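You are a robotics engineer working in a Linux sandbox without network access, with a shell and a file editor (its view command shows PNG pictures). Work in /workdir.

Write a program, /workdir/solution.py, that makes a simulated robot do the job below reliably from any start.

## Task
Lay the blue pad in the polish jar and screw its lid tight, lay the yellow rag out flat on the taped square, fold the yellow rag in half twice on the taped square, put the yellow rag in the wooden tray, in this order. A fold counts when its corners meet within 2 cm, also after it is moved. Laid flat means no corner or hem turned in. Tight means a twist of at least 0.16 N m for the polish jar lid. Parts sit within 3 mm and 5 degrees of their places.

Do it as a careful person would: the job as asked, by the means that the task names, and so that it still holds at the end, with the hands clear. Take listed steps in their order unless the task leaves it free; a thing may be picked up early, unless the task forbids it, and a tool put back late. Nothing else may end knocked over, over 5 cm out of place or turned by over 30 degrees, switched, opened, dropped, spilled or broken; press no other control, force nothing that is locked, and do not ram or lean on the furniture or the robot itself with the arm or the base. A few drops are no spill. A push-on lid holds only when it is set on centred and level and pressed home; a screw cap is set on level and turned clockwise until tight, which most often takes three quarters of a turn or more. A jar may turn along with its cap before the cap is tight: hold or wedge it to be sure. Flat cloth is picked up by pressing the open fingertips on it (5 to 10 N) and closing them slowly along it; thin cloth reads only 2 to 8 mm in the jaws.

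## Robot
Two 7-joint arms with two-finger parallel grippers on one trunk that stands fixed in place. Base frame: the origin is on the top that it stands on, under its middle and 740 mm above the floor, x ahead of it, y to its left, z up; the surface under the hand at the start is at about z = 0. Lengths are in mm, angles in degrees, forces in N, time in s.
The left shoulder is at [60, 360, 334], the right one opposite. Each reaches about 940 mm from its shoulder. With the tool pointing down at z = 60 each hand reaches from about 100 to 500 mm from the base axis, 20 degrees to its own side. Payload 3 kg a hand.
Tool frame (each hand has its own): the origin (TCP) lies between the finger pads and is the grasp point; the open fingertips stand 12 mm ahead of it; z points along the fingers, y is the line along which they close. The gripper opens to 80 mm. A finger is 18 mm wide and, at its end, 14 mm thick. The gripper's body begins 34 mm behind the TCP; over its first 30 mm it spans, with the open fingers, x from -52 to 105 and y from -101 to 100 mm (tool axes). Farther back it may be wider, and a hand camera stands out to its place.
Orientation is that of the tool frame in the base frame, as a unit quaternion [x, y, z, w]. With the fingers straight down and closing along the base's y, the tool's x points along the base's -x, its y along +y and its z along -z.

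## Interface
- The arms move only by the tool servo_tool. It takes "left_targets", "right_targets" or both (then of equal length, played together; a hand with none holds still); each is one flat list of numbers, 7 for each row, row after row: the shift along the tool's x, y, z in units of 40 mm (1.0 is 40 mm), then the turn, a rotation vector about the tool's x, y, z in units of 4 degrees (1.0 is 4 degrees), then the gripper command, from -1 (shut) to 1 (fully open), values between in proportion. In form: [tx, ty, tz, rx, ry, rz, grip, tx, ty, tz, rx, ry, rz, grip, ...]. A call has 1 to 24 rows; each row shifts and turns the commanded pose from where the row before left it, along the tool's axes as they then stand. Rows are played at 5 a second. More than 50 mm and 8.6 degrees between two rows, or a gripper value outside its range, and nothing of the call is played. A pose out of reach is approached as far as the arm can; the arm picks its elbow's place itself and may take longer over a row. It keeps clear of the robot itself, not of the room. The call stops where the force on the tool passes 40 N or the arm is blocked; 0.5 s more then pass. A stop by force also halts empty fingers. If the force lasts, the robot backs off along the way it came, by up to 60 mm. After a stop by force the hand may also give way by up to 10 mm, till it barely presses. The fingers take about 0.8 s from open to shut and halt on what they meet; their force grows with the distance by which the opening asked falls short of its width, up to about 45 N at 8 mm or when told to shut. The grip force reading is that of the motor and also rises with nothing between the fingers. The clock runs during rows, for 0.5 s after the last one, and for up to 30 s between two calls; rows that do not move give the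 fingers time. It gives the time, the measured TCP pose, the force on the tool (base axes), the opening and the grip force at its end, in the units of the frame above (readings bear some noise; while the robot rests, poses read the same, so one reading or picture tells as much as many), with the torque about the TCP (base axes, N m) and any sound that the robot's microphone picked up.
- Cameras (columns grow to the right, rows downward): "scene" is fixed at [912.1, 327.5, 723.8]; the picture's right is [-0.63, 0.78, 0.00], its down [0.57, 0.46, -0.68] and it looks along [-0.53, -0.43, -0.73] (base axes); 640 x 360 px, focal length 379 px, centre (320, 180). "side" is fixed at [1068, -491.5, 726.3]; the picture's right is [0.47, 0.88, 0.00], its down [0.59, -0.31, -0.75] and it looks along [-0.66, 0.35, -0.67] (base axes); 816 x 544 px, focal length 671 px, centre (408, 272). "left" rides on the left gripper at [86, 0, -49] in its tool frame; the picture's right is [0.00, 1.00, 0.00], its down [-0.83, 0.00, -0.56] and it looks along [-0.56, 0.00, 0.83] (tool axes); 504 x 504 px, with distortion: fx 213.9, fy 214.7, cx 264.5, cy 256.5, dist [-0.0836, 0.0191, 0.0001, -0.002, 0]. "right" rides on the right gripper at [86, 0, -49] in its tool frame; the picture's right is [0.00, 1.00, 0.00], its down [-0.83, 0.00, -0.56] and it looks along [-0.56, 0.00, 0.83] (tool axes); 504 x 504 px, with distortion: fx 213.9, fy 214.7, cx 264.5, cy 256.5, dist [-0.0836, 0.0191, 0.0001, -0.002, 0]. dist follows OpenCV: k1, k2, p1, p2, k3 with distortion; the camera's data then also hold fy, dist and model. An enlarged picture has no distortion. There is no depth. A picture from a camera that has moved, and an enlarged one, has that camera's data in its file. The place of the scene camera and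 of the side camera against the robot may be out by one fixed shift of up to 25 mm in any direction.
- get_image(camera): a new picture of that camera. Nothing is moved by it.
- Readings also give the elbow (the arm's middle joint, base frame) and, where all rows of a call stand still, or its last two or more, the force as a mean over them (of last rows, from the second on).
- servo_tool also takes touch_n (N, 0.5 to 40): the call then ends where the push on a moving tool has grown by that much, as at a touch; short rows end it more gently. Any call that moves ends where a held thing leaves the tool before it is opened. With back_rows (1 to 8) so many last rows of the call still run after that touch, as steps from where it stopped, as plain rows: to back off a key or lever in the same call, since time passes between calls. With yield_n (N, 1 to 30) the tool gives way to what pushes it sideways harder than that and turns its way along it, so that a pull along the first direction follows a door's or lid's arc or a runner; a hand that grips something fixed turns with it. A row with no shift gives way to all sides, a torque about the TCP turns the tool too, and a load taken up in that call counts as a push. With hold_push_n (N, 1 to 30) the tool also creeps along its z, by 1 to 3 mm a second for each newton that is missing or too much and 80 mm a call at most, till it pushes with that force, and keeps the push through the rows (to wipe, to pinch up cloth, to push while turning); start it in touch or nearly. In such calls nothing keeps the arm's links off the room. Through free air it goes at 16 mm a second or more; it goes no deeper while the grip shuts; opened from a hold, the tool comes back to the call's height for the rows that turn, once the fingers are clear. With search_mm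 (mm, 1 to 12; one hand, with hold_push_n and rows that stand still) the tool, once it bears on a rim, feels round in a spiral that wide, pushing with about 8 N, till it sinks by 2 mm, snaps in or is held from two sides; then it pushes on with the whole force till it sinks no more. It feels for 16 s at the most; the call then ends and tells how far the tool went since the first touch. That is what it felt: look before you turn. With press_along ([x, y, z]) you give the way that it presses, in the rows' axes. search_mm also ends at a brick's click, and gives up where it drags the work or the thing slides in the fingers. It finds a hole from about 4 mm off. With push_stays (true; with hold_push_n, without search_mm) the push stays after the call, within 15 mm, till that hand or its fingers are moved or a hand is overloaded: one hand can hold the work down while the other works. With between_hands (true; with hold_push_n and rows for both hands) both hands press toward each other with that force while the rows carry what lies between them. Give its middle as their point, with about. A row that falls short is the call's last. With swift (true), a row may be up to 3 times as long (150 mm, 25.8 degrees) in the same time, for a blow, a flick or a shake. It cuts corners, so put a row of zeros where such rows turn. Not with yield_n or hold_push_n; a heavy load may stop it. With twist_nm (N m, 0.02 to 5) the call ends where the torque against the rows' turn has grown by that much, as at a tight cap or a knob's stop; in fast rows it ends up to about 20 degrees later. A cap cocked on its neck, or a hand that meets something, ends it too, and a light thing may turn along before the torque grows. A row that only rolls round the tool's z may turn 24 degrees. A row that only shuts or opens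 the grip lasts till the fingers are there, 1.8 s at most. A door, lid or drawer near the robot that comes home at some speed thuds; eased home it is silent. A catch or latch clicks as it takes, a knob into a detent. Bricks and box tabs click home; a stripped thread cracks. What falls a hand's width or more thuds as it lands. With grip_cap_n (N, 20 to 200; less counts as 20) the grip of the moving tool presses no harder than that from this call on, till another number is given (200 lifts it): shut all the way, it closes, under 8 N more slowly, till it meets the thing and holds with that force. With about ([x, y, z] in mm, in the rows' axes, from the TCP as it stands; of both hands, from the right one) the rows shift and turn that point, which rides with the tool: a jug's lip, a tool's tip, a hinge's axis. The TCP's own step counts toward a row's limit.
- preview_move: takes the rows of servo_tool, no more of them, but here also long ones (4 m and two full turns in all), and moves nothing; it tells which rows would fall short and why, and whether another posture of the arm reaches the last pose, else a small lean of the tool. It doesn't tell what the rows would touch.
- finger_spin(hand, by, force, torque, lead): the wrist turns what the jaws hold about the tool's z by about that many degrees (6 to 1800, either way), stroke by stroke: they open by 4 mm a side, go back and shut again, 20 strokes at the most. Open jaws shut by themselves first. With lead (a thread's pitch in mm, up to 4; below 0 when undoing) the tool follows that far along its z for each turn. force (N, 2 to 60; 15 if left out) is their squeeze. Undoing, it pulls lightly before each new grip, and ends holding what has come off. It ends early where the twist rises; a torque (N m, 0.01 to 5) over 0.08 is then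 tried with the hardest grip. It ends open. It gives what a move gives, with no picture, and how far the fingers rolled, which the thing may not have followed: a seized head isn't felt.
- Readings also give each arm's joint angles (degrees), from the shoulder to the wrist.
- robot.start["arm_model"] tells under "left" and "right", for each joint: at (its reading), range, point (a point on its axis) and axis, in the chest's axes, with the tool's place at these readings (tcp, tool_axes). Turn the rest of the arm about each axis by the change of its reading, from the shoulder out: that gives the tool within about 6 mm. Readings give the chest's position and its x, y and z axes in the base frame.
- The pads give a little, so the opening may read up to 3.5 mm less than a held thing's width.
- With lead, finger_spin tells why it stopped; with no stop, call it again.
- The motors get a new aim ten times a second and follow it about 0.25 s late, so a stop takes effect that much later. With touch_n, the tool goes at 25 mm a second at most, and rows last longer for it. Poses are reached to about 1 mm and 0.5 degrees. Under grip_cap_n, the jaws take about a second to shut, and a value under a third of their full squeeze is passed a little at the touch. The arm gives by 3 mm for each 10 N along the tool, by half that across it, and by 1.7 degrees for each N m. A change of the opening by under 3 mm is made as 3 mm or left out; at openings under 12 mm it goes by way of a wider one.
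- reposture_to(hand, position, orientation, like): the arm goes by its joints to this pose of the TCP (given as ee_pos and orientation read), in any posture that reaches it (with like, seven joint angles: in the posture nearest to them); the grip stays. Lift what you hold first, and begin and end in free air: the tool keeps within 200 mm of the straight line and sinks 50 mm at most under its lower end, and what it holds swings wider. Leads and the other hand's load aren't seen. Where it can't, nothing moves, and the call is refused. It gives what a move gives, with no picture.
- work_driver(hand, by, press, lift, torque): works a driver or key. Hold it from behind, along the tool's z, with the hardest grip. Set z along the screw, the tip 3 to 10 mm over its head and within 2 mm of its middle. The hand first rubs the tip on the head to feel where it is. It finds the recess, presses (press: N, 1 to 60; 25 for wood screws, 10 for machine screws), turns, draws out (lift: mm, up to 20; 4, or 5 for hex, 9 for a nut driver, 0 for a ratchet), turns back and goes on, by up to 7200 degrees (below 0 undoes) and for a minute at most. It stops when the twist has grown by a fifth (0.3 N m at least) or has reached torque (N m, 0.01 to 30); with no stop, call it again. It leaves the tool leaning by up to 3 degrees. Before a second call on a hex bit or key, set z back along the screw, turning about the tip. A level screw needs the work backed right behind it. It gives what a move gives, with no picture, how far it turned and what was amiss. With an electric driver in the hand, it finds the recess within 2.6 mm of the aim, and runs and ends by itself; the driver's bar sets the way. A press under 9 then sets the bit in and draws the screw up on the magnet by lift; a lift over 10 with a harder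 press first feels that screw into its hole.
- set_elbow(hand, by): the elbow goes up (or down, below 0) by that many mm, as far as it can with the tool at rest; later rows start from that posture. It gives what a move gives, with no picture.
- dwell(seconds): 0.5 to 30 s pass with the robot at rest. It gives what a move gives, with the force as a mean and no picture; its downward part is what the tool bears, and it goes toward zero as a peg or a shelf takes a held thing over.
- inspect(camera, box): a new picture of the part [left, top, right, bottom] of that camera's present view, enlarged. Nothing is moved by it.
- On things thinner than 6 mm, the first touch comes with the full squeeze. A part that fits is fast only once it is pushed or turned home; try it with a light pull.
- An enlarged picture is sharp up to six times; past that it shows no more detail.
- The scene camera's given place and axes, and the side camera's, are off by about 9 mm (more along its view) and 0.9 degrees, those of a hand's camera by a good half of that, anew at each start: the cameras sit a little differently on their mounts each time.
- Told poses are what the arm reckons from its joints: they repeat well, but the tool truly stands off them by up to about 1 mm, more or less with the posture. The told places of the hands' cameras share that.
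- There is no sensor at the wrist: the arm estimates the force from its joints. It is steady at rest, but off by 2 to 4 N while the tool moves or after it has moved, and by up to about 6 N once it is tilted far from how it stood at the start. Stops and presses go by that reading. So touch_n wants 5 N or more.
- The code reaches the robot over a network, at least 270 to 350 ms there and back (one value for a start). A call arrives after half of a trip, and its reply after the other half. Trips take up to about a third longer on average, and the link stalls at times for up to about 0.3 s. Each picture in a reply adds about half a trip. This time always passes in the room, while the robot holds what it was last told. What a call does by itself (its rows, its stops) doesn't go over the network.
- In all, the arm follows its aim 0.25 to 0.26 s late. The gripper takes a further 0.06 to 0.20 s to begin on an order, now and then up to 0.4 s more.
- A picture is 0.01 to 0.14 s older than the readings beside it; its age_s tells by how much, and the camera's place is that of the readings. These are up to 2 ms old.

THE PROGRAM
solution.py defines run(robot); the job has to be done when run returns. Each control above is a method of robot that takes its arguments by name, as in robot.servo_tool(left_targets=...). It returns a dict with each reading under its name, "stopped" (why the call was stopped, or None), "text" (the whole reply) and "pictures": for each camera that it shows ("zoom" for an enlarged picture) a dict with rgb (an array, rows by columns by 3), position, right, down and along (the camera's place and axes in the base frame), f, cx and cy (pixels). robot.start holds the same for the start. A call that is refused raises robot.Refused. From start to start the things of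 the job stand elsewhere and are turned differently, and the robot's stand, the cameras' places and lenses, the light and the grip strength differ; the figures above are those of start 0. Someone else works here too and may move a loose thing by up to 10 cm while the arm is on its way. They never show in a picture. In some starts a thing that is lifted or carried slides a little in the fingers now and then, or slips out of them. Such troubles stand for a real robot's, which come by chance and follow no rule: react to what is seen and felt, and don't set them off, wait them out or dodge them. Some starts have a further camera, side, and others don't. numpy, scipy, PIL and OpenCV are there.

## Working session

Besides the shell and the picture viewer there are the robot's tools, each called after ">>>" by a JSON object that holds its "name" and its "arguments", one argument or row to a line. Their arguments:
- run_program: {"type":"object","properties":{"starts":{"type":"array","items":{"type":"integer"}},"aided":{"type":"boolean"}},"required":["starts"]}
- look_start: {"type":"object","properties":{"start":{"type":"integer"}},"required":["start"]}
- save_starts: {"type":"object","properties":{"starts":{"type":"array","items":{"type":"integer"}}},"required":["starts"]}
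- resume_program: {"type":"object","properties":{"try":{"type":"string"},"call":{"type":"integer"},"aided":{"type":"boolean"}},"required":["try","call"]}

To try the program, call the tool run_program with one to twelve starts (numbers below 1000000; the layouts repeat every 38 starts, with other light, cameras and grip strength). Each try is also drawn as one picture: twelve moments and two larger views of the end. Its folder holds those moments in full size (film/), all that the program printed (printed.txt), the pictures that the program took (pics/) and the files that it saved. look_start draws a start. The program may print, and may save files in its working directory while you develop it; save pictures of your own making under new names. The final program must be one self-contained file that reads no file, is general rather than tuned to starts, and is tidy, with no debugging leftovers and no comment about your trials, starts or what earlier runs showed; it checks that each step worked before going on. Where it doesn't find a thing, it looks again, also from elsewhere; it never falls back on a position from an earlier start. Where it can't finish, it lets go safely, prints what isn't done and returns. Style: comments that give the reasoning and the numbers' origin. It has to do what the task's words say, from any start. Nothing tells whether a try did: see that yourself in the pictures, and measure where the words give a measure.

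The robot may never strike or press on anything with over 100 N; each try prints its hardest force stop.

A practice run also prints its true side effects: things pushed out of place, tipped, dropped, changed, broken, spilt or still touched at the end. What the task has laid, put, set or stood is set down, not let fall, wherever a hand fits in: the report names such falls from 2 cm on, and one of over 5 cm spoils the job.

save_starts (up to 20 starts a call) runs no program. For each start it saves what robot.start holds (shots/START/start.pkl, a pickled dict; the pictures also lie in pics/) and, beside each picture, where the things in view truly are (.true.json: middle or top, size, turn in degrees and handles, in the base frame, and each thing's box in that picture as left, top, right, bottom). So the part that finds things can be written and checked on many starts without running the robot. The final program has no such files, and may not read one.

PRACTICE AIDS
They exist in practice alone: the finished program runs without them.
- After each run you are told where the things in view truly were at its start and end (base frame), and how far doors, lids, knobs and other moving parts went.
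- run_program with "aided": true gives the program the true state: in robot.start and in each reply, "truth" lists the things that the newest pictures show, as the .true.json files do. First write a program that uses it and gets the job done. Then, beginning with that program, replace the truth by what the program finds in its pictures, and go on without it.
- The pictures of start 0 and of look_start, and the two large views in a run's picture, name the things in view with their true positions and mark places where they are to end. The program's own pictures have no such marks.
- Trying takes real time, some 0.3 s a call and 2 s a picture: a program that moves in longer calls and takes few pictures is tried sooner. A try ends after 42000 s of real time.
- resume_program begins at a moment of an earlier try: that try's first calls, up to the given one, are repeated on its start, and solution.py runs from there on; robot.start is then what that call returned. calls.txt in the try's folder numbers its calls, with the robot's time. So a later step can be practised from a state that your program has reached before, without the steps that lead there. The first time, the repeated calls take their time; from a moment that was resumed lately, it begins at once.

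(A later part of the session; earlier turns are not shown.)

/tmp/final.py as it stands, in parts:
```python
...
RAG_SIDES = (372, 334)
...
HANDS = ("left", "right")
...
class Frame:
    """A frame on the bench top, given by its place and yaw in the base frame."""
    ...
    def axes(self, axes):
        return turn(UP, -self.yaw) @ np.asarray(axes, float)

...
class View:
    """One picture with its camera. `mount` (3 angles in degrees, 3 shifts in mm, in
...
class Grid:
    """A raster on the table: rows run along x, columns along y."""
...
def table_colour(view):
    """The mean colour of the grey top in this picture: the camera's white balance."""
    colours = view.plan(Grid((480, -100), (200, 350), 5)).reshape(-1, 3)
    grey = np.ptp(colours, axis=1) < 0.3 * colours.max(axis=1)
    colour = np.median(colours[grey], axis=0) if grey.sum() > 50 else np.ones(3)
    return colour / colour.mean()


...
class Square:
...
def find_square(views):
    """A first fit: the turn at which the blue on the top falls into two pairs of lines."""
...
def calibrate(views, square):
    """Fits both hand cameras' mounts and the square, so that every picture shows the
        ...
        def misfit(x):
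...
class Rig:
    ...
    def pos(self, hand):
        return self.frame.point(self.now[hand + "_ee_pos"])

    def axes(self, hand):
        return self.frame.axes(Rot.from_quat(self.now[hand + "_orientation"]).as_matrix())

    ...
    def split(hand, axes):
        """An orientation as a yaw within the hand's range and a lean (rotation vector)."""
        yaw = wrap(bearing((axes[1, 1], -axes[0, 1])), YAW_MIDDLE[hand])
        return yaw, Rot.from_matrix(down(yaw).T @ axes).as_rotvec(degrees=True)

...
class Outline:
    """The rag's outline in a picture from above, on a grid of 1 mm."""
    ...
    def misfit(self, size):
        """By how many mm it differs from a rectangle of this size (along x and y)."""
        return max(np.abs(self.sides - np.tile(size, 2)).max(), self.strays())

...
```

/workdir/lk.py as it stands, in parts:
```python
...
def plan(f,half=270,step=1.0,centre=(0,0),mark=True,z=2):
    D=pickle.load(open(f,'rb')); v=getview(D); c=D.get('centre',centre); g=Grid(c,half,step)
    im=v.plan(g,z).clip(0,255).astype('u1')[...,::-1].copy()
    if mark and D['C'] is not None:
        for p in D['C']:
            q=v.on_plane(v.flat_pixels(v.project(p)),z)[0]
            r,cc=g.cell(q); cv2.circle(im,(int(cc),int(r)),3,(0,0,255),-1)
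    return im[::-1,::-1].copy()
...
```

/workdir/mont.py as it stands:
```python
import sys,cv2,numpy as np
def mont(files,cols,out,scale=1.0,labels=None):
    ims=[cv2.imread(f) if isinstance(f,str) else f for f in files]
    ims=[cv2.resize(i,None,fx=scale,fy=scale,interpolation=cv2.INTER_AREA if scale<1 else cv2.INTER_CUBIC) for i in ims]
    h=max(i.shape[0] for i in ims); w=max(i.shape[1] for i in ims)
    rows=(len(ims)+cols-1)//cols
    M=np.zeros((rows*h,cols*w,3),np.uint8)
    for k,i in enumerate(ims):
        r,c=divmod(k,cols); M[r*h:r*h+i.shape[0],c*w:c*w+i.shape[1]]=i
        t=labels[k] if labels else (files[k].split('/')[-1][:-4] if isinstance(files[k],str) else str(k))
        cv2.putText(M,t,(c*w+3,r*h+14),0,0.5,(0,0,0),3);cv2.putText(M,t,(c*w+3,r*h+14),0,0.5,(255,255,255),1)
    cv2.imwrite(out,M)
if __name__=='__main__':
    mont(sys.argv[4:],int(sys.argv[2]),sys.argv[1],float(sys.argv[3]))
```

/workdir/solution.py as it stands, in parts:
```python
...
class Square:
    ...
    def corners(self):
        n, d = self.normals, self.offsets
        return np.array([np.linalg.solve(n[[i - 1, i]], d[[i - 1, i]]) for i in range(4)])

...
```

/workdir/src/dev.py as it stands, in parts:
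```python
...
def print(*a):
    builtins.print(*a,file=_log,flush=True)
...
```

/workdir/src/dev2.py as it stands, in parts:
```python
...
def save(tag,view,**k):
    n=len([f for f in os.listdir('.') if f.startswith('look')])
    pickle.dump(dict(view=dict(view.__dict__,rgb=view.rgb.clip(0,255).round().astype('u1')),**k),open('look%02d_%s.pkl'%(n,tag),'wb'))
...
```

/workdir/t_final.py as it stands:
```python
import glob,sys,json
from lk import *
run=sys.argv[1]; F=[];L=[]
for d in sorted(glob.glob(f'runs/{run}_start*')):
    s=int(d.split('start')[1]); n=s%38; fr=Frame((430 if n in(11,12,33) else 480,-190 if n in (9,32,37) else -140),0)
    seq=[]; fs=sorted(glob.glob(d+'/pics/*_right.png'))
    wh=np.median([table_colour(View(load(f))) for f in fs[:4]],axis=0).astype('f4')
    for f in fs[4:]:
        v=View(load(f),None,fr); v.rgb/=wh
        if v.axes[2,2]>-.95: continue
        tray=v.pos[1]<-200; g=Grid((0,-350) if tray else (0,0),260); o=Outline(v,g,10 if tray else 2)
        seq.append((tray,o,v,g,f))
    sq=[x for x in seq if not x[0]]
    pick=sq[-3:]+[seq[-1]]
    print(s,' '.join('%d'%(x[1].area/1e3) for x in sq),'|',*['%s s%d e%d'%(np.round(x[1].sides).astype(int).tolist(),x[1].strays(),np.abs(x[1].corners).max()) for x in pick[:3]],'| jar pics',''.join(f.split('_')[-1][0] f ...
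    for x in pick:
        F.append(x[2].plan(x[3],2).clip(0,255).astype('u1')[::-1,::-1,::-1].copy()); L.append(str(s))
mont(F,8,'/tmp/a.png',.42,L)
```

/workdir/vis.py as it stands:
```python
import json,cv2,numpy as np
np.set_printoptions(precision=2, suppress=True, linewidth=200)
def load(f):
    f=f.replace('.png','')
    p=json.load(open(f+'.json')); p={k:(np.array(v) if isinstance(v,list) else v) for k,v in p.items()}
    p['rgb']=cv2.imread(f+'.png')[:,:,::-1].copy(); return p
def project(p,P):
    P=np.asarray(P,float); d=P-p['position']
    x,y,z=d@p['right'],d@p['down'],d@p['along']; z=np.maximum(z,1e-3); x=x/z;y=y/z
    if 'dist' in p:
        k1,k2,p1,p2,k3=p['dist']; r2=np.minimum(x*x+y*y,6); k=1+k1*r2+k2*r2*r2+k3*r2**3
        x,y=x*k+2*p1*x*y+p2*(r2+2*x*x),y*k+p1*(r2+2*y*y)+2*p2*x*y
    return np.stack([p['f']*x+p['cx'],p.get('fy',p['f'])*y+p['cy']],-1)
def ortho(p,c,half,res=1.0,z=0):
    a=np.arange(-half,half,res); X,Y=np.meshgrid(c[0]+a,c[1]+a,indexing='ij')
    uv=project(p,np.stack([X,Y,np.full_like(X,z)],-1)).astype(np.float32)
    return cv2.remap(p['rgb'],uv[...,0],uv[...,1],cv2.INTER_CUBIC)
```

View /tmp/a.png

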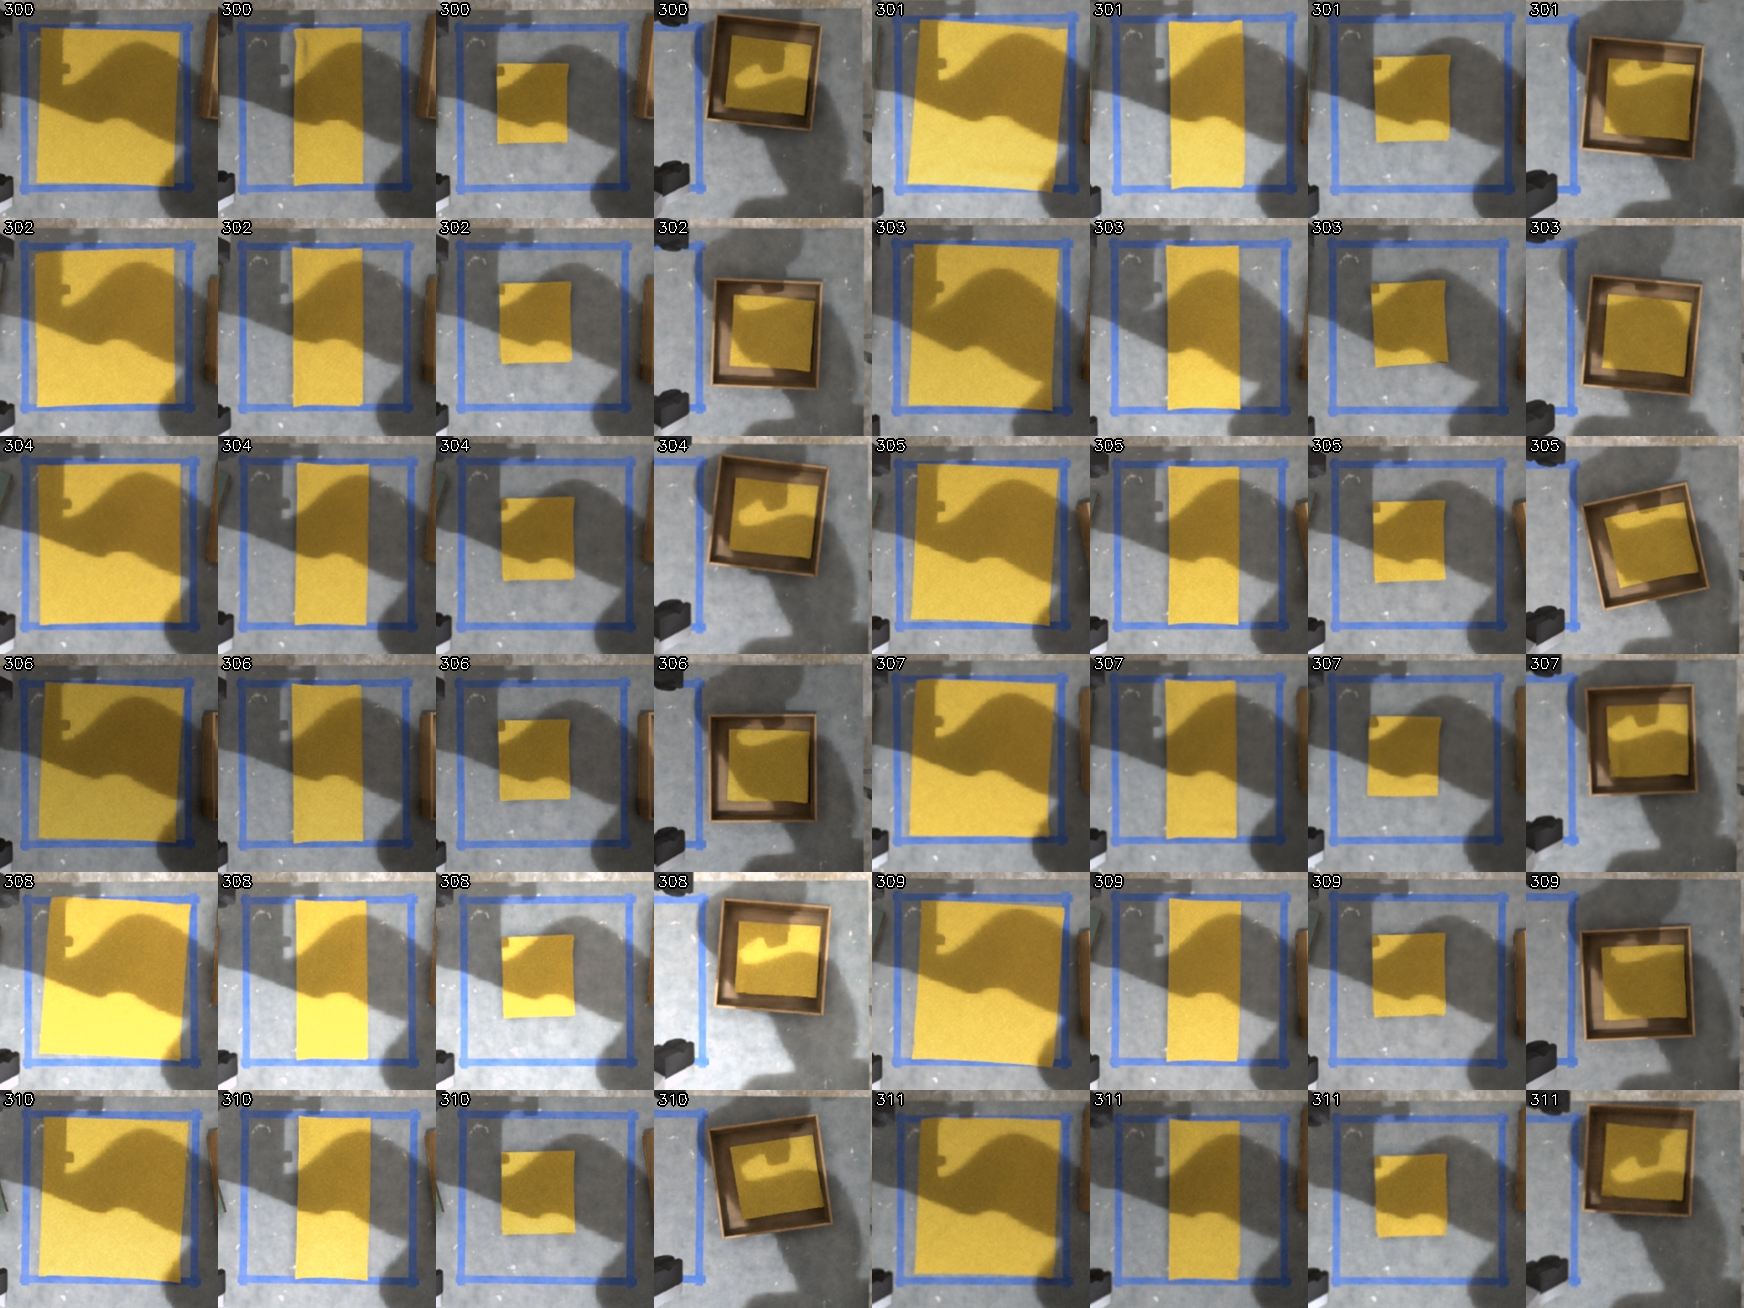

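```bash
cd /workdir; python -c "
from PIL import Image
ims=[Image.open('runs/055_start323/pics/%s_right.png'%n) for n in ('156','158','161')]
W=sum(i.width for i in ims); o=Image.new('RGB',(W,504)); x=0
for i in ims: o.paste(i,(x,0)); x+=i.width
o.save('/tmp/a.png')"; cat lk.py devlib.py | head -70; nproc
```

```text
import sys,glob,pickle,cv2,numpy as np
from devlib import *
use('head','const','geo','view','tape','ragsee')
def getview(D):
    v=View.__new__(View); v.__dict__.update(D['view']); v.rgb=v.rgb.astype(np.float32); return v
def plan(f,half=270,step=1.0,centre=(0,0),mark=True,z=2):
    D=pickle.load(open(f,'rb')); v=getview(D); c=D.get('centre',centre); g=Grid(c,half,step)
    im=v.plan(g,z).clip(0,255).astype('u1')[...,::-1].copy()
    if mark and D['C'] is not None:
        for p in D['C']:
            q=v.on_plane(v.flat_pixels(v.project(p)),z)[0]
            r,cc=g.cell(q); cv2.circle(im,(int(cc),int(r)),3,(0,0,255),-1)
    return im[::-1,::-1].copy()
if __name__=='__main__':
    run=sys.argv[1]; F=[];L=[]
    for a in sys.argv[4:]:
        s,idx=a.split(':'); fs=sorted(glob.glob(f'runs/{run}_start{s}/look*.pkl'))
        for i in (range(len(fs)) if idx=='' else map(int,idx.split(','))):
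            F.append(plan(fs[i],*( (270,1.) if 'look.pkl' in fs[i] else (135,.5,(0,0),True,10)))); L.append(f'{s}:{i}')
    mont(F,int(sys.argv[2]),'/tmp/a.png',float(sys.argv[3]),L)
import glob,json,cv2,pickle,numpy as np,sys,time
from scipy.spatial.transform import Rotation as Rot
from scipy.optimize import least_squares
from scipy import ndimage
from vis import load
from mont import mont
np.set_printoptions(precision=2, suppress=True, linewidth=200)
def use(*names):
    import inspect
    G=inspect.stack()[1].frame.f_globals
    for n in names: exec(compile(open(f'/workdir/src/{n}.py').read(),n,'exec'),G)
def truth(s):
    T={}
    for c in ('scene','side','left','right'):
        for t in json.load(open(f'/workdir/shots/{s%38}/pics/000_{c}.true.json'))['things']:
            if 'centre' in t or t['name']=='taped square': T[t['name']]=t
    return T
2
```

View /tmp/a.png

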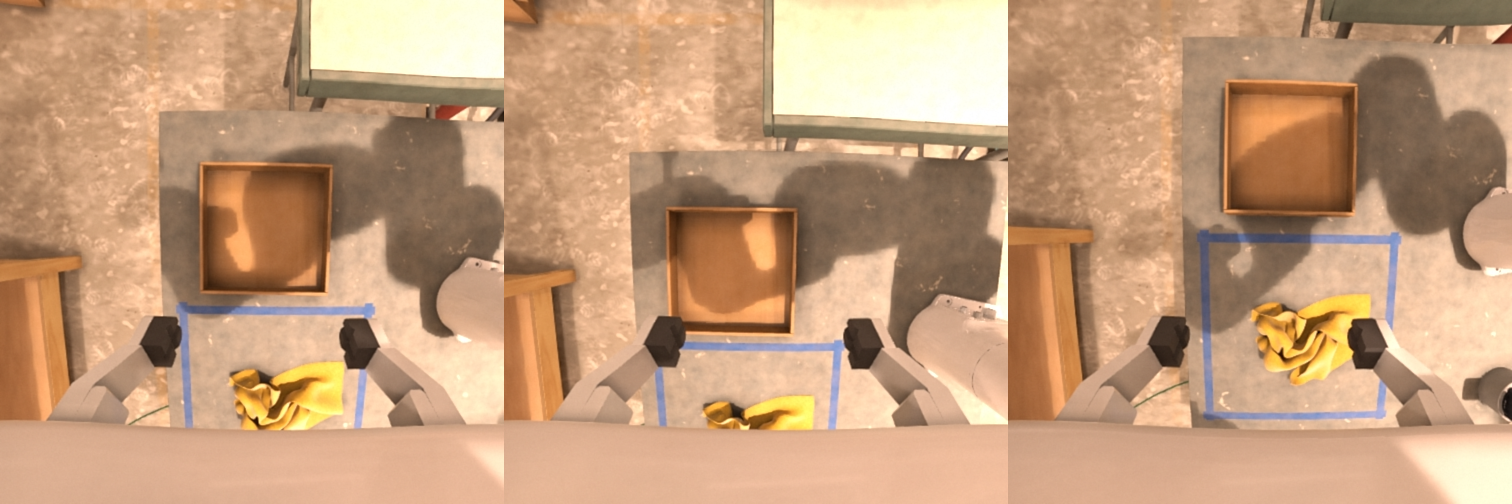

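```bash
cd /workdir; cat > t_white.py <<'E'
import sys
from lk import *
R=[]
for d in sorted(glob.glob('runs/05[345]_start*')):
    out=d[5:]
    for h in HANDS:
        fs=sorted(glob.glob(d+'/pics/*_%s.png'%h))[:4]
        V=[View(load(f)) for f in fs]
        wh=np.median([table_colour(v) for v in V],axis=0)
        med=np.median([(lambda c:np.median(c,0)/np.median(c,0).mean())(v.plan(Grid((480,-100),(200,350),5)).reshape(-1,3)) for v in V],axis=0)
        out+='  %s %s'%(wh,med)
    print(out)
E
python t_white.py
```

```text
053_start102  [1.   1.03 0.97] [1.03 1.08 0.89]  [0.99 1.02 0.99] [1.04 1.05 0.93]
053_start140  [1.04 1.04 0.92] [nan nan nan]  [1.   1.04 0.97] [1.03 1.08 0.9 ]
053_start153  [1.03 1.03 0.93] [1.09 1.07 0.84]  [1.04 1.03 0.93] [1.08 1.06 0.87]
053_start203  [1.   1.03 0.97] [1.06 1.06 0.87]  [1.01 1.03 0.97] [1.05 1.04 0.91]
053_start228  [1.   1.03 0.96] [nan nan nan]  [1.03 1.03 0.94] [1.06 1.07 0.88]
053_start233  [1.01 1.02 0.96] [1.04 1.06 0.88]  [1.03 1.03 0.95] [1.08 1.06 0.88]
053_start237  [1.02 1.02 0.96] [1.06 1.05 0.89]  [1.03 1.02 0.95] [1.06 1.06 0.88]
053_start239  [1.01 1.04 0.94] [1.05 1.09 0.86]  [1.   1.03 0.96] [1.05 1.05 0.9 ]
053_start241  [1.01 1.03 0.96] [nan nan nan]  [1.02 1.02 0.96] [1.06 1.05 0.91]
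053_start245  [1.   1.02 0.97] [1.04 1.06 0.9 ]  [1.02 1.03 0.96] [1.06 1.05 0.89]
053_start256  [1.02 1.01 0.96] [1.07 1.04 0.88]  [1.01 1.03 0.97] [1.04 1.05 0.9 ]
053_start263  [1.01 1.04 0.95] [nan nan nan]  [1.01 1.04 0.95] [1.07 1.06 0.87]
054_start300  [1.03 1.03 0.94] [nan nan nan]  [1.04 1.03 0.93] [1.06 1.06 0.88]
054_start301  [1.05 1.01 0.94] [1.13 1.07 0.8 ]  [0.98 1.02 1.  ] [1.04 1.04 0.93]
054_start302  [0.98 1.03 0.98] [1.   1.07 0.9 ]  [0.98 1.03 0.99] [1.   1.07 0.93]
054_start303  [1.03 1.01 0.96] [1.07 1.05 0.87]  [1.02 1.02 0.96] [nan nan nan]
054_start304  [0.98 1.02 0.99] [nan nan nan]  [0.98 1.02 1.  ] [1.02 1.06 0.93]
054_start305  [1.03 1.01 0.96] [1.08 1.04 0.88]  [1.03 1.02 0.95] [1.06 1.06 0.89]
054_start306  [0.97 1.01 1.01] [nan nan nan]  [1.   1.02 0.98] [1.03 1.05 0.93]
054_start307  [1.01 1.02 0.97] [nan nan nan]  [1.01 1.02 0.97] [1.06 1.05 0.91]
054_start308  [1.   1.02 0.98] [nan nan nan]  [0.99 1.02 0.99] [1.02 1.05 0.94]
054_start309  [1.02 1.02 0.96] [1.05 1.05 0.86]  [0.97 1.03 1.  ] [1.04 1.05 0.93]
054_start310  [0.99 1.03 0.97] [1.03 1.07 0.87]  [1.   1.03 0.97] [1.03 1.05 0.92]
054_start311  [1.02 1.02 0.95] [nan nan nan]  [1.03 1.01 0.96] [1.07 1.05 0.89]
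055_start312  [1.01 1.05 0.94] [nan nan nan]  [1.04 1.04 0.91] [1.07 1.07 0.86]
055_start313  [0.95 1.02 1.03] [1.   1.07 0.93]  [0.98 1.03 0.99] [1.01 1.07 0.91]
055_start314  [0.99 1.02 0.98] [1.01 1.04 0.94]  [0.98 1.02 0.99] [1.02 1.05 0.94]
055_start315  [1.   1.01 0.99] [nan nan nan]  [1.04 1.01 0.95] [1.09 1.02 0.89]
055_start316  [1.03 1.03 0.93] [1.06 1.07 0.85]  [1.05 1.03 0.91] [nan nan nan]
055_start317  [0.98 1.01 1.01] [1.   1.04 0.95]  [1.02 1.01 0.97] [nan nan nan]
055_start318  [1.04 1.02 0.94] [nan nan nan]  [1.01 1.03 0.96] [1.06 1.07 0.87]
055_start319  [1.   1.02 0.98] [1.02 1.04 0.94]  [1.   1.03 0.97] [1.02 1.04 0.94]
055_start320  [1.   1.03 0.97] [1.03 1.06 0.88]  [1.   1.03 0.97] [1.03 1.06 0.92]
055_start321  [1.02 1.02 0.96] [1.06 1.06 0.88]  [1.07 1.02 0.91] [1.11 1.04 0.86]
055_start322  [1.   1.04 0.96] [1.02 1.07 0.89]  [1.03 1.03 0.94] [1.06 1.06 0.88]
055_start323  [1.03 1.03 0.94] [1.07 1.06 0.87]  [0.97 0.97 1.06] [1.24 1.01 0.75]/workdir/t_white.py:10: RuntimeWarning: invalid value encountered in divide
  med=np.median([(lambda c:np.median(c,0)/np.median(c,0).mean())(v.plan(Grid((480,-100),(200,350),5)).reshape(-1,3)) for v in V],axis=0)
```

```bash
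cd /workdir; python t_final.py 055 2>&1 | cut -c1-420; cp /tmp/a.png /tmp/f55.png
cat > t_end.py <<'E'
import sys
from lk import *
F=[];L=[]
for a in sys.argv[1:]:
    d='runs/%s_start%s'%tuple(a.split(':')); zs=sorted(glob.glob(d+'/pics/*_zoom.png'))[-2:]
    for f in zs: F.append(cv2.resize(cv2.imread(f),(560,560))); L.append(a+' '+f[-12:-9])
mont(F,3 if len(F)<7 else 4,'/tmp/a.png',.8,L)
E
python t_end.py 055:312 055:313 055:318 055:317
```

```text
312 33 119 121 121 110 110 110 109 110 103 121 122 122 120 109 33 44 91 117 121 123 120 120 121 62 32 | [364, 327, 370, 333] s6 e199 [366, 168, 368, 168] s5 e189 [193, 168, 191, 171] s3 e108 | jar pics lzzzzzzzzzzlzzzzzzzzzzzzzzzzzz
313 32 115 122 122 62 62 63 57 121 120 121 121 121 120 121 120 121 120 119 63 32 60 52 34 32 63 89 105 102 119 122 121 59 121 120 122 121 44 45 71 92 110 114 122 62 32 | [331, 368, 332, 366] s9 e194 [333, 189, 337, 184] s5 e175 [170, 192, 170, 185] s4 e119 | jar pics lzzzzzzzzzzlzzzzzzzzzzzzzzzzzz
314 34 125 125 126 121 117 121 125 128 128 65 34 | [378, 338, 376, 339] s3 e192 [379, 171, 378, 171] s6 e193 [197, 179, 195, 171] s6 e109 | jar pics lzzzzzzzzzzlzzzzzzzzzzzzzzzzzz
315 34 123 63 33 | [372, 328, 369, 334] s6 e191 [375, 170, 372, 169] s3 e191 [197, 172, 192, 172] s3 e115 | jar pics lzzzzzzzzzzzzzlzzzzzzlzzzzzzzzzzzzzzzzzz
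316 32 115 120 120 61 31 | [365, 326, 365, 328] s2 e186 [363, 167, 366, 165] s3 e184 [190, 166, 188, 167] s2 e106 | jar pics lzzzzzzzzzzlzzzzzzzzzzzzzzzzzz
317 35 125 129 129 65 35 | [376, 337, 381, 343] s3 e203 [378, 170, 383, 173] s4 e197 [200, 174, 200, 177] s2 e119 | jar pics lzzzzzzzzzzzzzzzlzzzzzzzzzzzzzzlzzzzzzzzzzzzzz
318 34 113 126 126 123 126 114 107 122 124 126 124 63 33 | [375, 340, 366, 330] s10 e212 [372, 171, 373, 168] s7 e193 [196, 171, 192, 173] s4 e107 | jar pics lzzzzzzzzzzlzzzzzzzzzzzzzzzzzz
319 32 113 118 119 61 32 | [364, 325, 365, 326] s4 e189 [365, 166, 369, 164] s4 e190 [190, 168, 189, 169] s2 e107 | jar pics lzzzzzzzzzzlzzzzzzzzzzzzzzzzzz
320 33 116 122 122 62 32 | [369, 331, 365, 330] s5 e191 [369, 169, 369, 167] s4 e185 [195, 168, 189, 171] s3 e111 | jar pics lzzzzzzzzzzlzzzzzzzzzzzzzzzzzz
321 35 125 125 127 128 65 34 | [376, 337, 377, 340] s3 e202 [376, 170, 379, 172] s6 e195 [197, 172, 196, 175] s3 e116 | jar pics lzzzzzzzzzzlzzzzzzzzzzzzzzzzzz
322 33 117 121 121 62 32 | [371, 326, 364, 331] s6 e200 [369, 168, 369, 166] s5 e191 [193, 170, 190, 170] s3 e110 | jar pics lzzzzzzzzzzlzzzzzzzzzzzzzzzzzz
323  | [56, 2, 55, 1] s2 e139 | jar pics lzzzzzzzzzzlzzzzzzzzzzzzzlzzzzzzzzzzzzzz
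```

View /tmp/a.png

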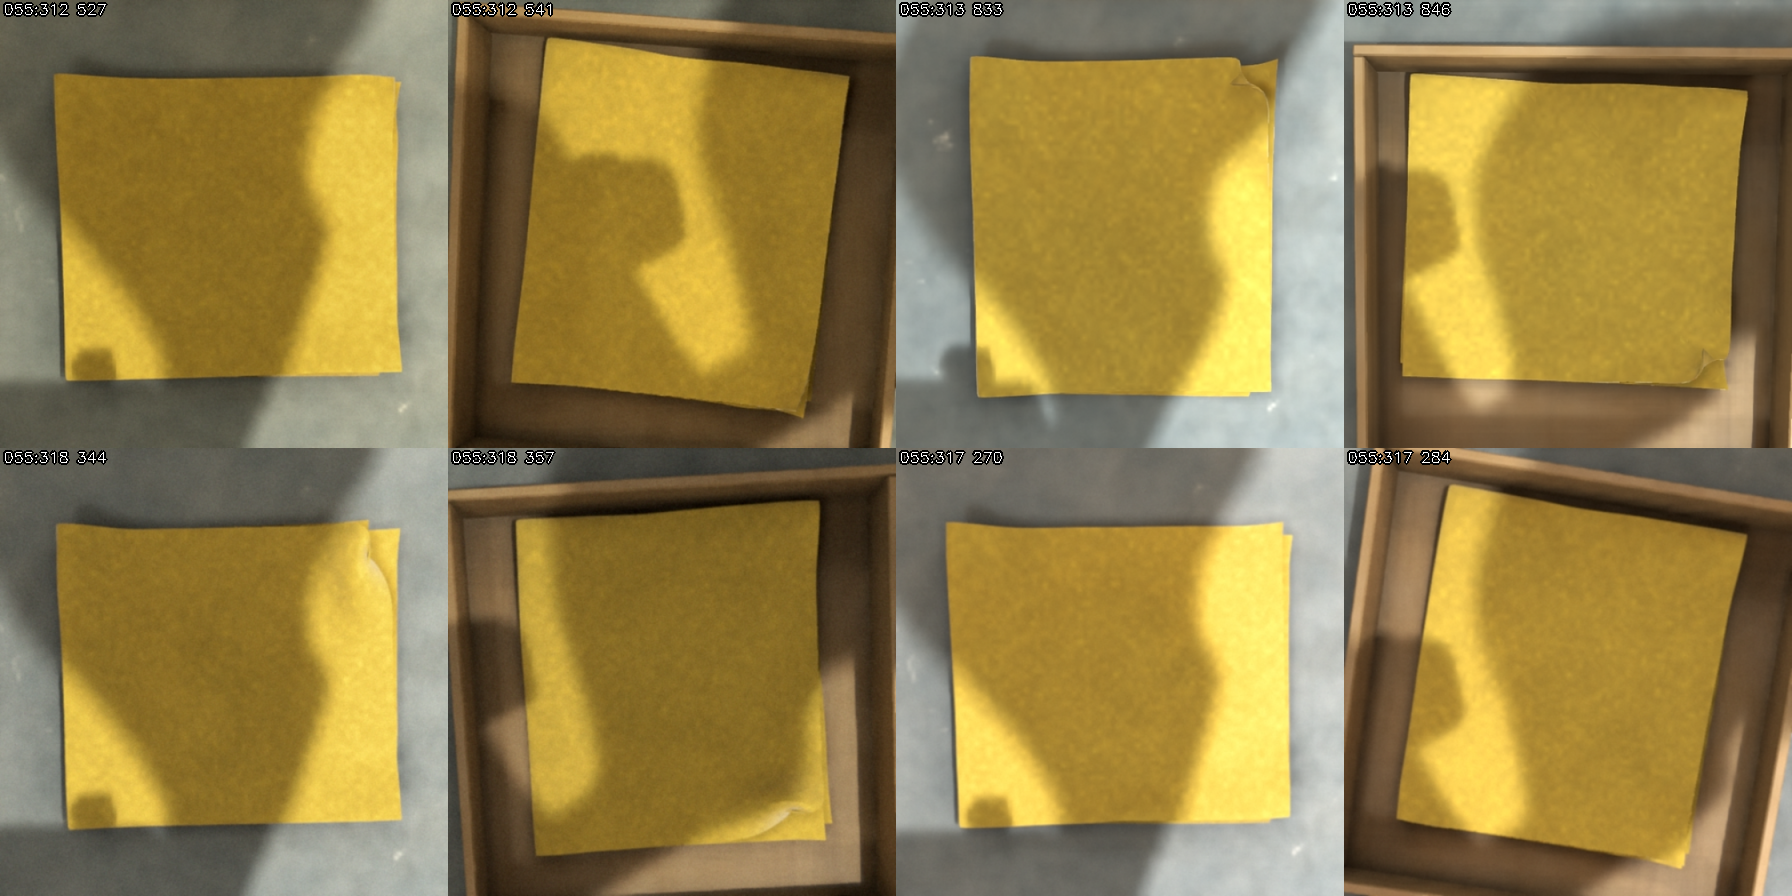

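```bash
cd /workdir; cat > t_seq.py <<'E'
import glob,sys,json
from lk import *
def setup(d):
    V={h:[View(load(f)) for f in sorted(glob.glob(d+'/pics/*_%s.png'%h))[:4]] for h in HANDS}; W={}
    for h in HANDS:
        W[h]=np.median([table_colour(v) for v in V[h]],0).astype('f4')
        for v in V[h]: v.rgb/=W[h]
    m,sq,e=calibrate(V,find_square(V['left']+V['right']))
    return m,Frame(sq.centre,sq.yaw),W
def looks(d):
    m,fr,W=setup(d); out=[]
    fs=sorted(glob.glob(d+'/pics/*.png')); first=sorted(glob.glob(d+'/pics/*_right.png'))[4]
    for f in fs:
        if f<first: continue
        k=f.split('_')[-1][:-4]; h='left' if k=='left' else 'right'
        v=View(load(f),m[h],fr); v.rgb/=W[h]
        kind='zoom' if k=='zoom' else 'side'+h if v.axes[2,2]>-.95 else 'tray' if v.pos[1]<-200 else 'top'
        out.append((kind,v,f))
    return out
if __name__=='__main__':
    F=[];L=[]
    for a in sys.argv[3:]:
        d='runs/%s_start%s'%tuple(a.split(':')[:2]); n=0
        for kind,v,f in looks(d):
            if kind=='top':
                g=Grid((0,0),260); o=Outline(v,g,2); n+=1
                F.append(v.plan(g,2).clip(0,255).astype('u1')[::-1,::-1,::-1].copy())
                L.append('%s %d m%d e%d'%(a[4:7],n,min(o.misfit(np.array(s)) for s in (RAG_SIDES,RAG_SIDES[::-1])),np.abs(o.corners).max()))
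            elif kind=='sideright': L[-1]+=' S'
    mont(F,int(sys.argv[1]),'/tmp/a.png',float(sys.argv[2]),L)
E
python t_seq.py 8 .46 055:312 055:318
```

```text
(no output)
```

View /tmp/a.png

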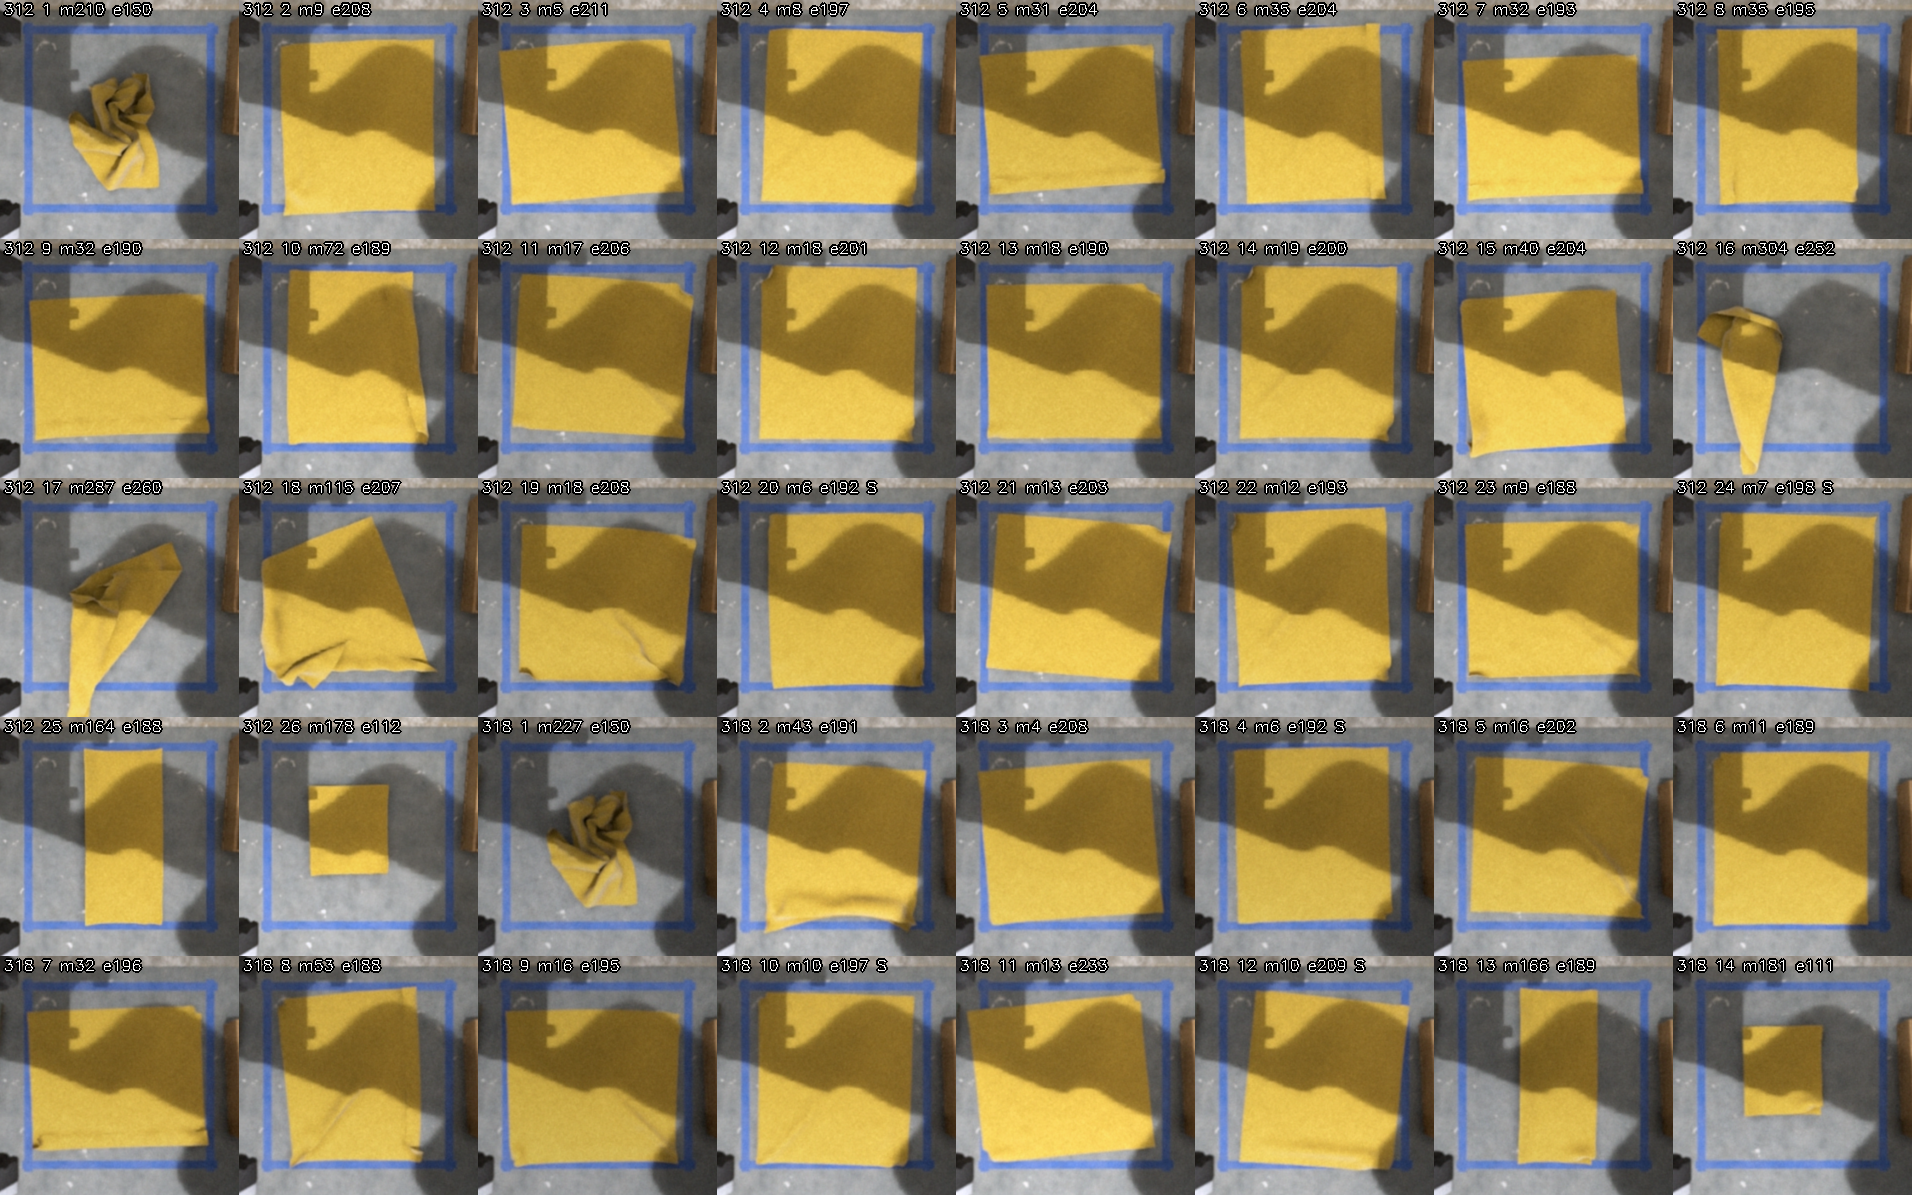

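```bash
cd /workdir; for d in runs/05[345]_start*; do echo $d $(stat -c %y $d/solution.py | cut -c12-19) $(stat -c %y $d/pics/000_left.png | cut -c12-19) $(stat -c %y $d/calls.txt | cut -c12-19) $(tail -1 $d/calls.txt|cut -c1-20); done; grep -il "smooth\|stroke\|wipe" src/*.py old/* | head -20; ls old | head -50
cat > t_sides.py <<'E'
from t_seq import *
F=[];L=[]
for a in sys.argv[1:]:
    d='runs/%s_start%s'%tuple(a.split(':')[:2]); n=0
    for kind,v,f in looks(d):
        if kind=='top': n+=1; o=Outline(v,Grid((0,0),300),2); top=v
        if kind.startswith('side'):
            for k in ((0,1) if kind=='sideleft' else (2,3)):
                g=Grid(o.corners[k],55,.5); 
                F.append(np.hstack([w.plan(g,2).clip(0,255).astype('u1')[::-1,::-1,::-1] for w in (top,v)])); L.append('%s %d c%d'%(a[4:7],n,k))
mont(F,4,'/tmp/a.png',.9,L)
E
python t_sides.py 055:312 055:318
```

```text
runs/053_start102 21:54:49 00:00:00 00:00:00 260 507.6 s servo_to
runs/053_start140 21:55:33 00:00:00 00:00:00 483 1338.7 s servo_t
runs/053_start153 21:54:52 00:00:00 00:00:00 218 516.7 s servo_to
runs/053_start203 21:55:42 00:00:00 00:00:00 249 608.2 s servo_to
runs/053_start228 21:55:38 00:00:00 00:00:00 191 457.5 s servo_to
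runs/053_start233 21:54:49 00:00:00 00:00:00 298 809.8 s servo_to
runs/053_start237 21:55:37 00:00:00 00:00:00 452 1335.1 s servo_t
runs/053_start239 21:55:41 00:00:00 00:00:00 193 448.8 s servo_to
runs/053_start241 21:55:41 00:00:00 00:00:00 208 483.4 s servo_to
runs/053_start245 21:54:51 00:00:00 00:00:00 216 505.5 s servo_to
runs/053_start256 21:54:48 00:00:00 00:00:00 242 633.8 s servo_to
runs/053_start263 21:54:52 00:00:00 00:00:00 224 585.0 s servo_to
runs/054_start300 01:23:45 00:00:00 00:00:00 193 465.8 s servo_to
runs/054_start301 01:23:45 00:00:00 00:00:00 285 633.0 s servo_to
runs/054_start302 01:23:46 00:00:00 00:00:00 190 444.1 s servo_to
runs/054_start303 01:23:46 00:00:00 00:00:00 196 491.6 s servo_to
runs/054_start304 01:23:47 00:00:00 00:00:00 189 446.8 s servo_to
runs/054_start305 01:23:45 00:00:00 00:00:00 193 449.1 s servo_to
runs/054_start306 01:24:22 00:00:00 00:00:00 253 658.7 s servo_to
runs/054_start307 01:24:20 00:00:00 00:00:00 194 472.1 s servo_to
runs/054_start308 01:24:15 00:00:00 00:00:00 247 592.9 s servo_to
runs/054_start309 01:24:19 00:00:00 00:00:00 219 493.5 s servo_to
runs/054_start310 01:24:19 00:00:00 00:00:00 254 615.2 s servo_to
runs/054_start311 01:24:22 00:00:00 00:00:00 202 486.3 s servo_to
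runs/055_start312 02:44:44 00:00:00 00:00:00 482 1455.7 s servo_t
runs/055_start313 02:44:45 00:00:00 00:00:00 778 2277.8 s servo_t
runs/055_start314 02:44:05 00:00:00 00:00:00 289 767.9 s servo_to
runs/055_start315 02:44:46 00:00:00 00:00:00 186 401.5 s servo_to
runs/055_start316 02:44:05 00:00:00 00:00:00 193 464.3 s servo_to
runs/055_start317 02:44:44 00:00:00 00:00:00 243 529.8 s servo_to
runs/055_start318 02:44:04 00:00:00 00:00:00 310 815.9 s servo_to
runs/055_start319 02:44:03 00:00:00 00:00:00 192 476.2 s servo_to
runs/055_start320 02:44:41 00:00:00 00:00:00 188 438.6 s servo_to
runs/055_start321 02:44:03 00:00:00 00:00:00 212 525.1 s servo_to
runs/055_start322 02:44:43 00:00:00 00:00:00 194 500.6 s servo_to
runs/055_start323 02:44:05 00:00:00 00:00:00 133 253.5 s servo_to
src/m26.py
src/m27.py
src/polish.py
old/final54.py
final54.py
src36
src37
src40
src41
src47
src48
src52
src53
src_034grep: old/src36: Is a directory
grep: old/src37: Is a directory
grep: old/src40: Is a directory
grep: old/src41: Is a directory
grep: old/src47: Is a directory
grep: old/src48: Is a directory
grep: old/src52: Is a directory
grep: old/src53: Is a directory
grep: old/src_034: Is a directory
```

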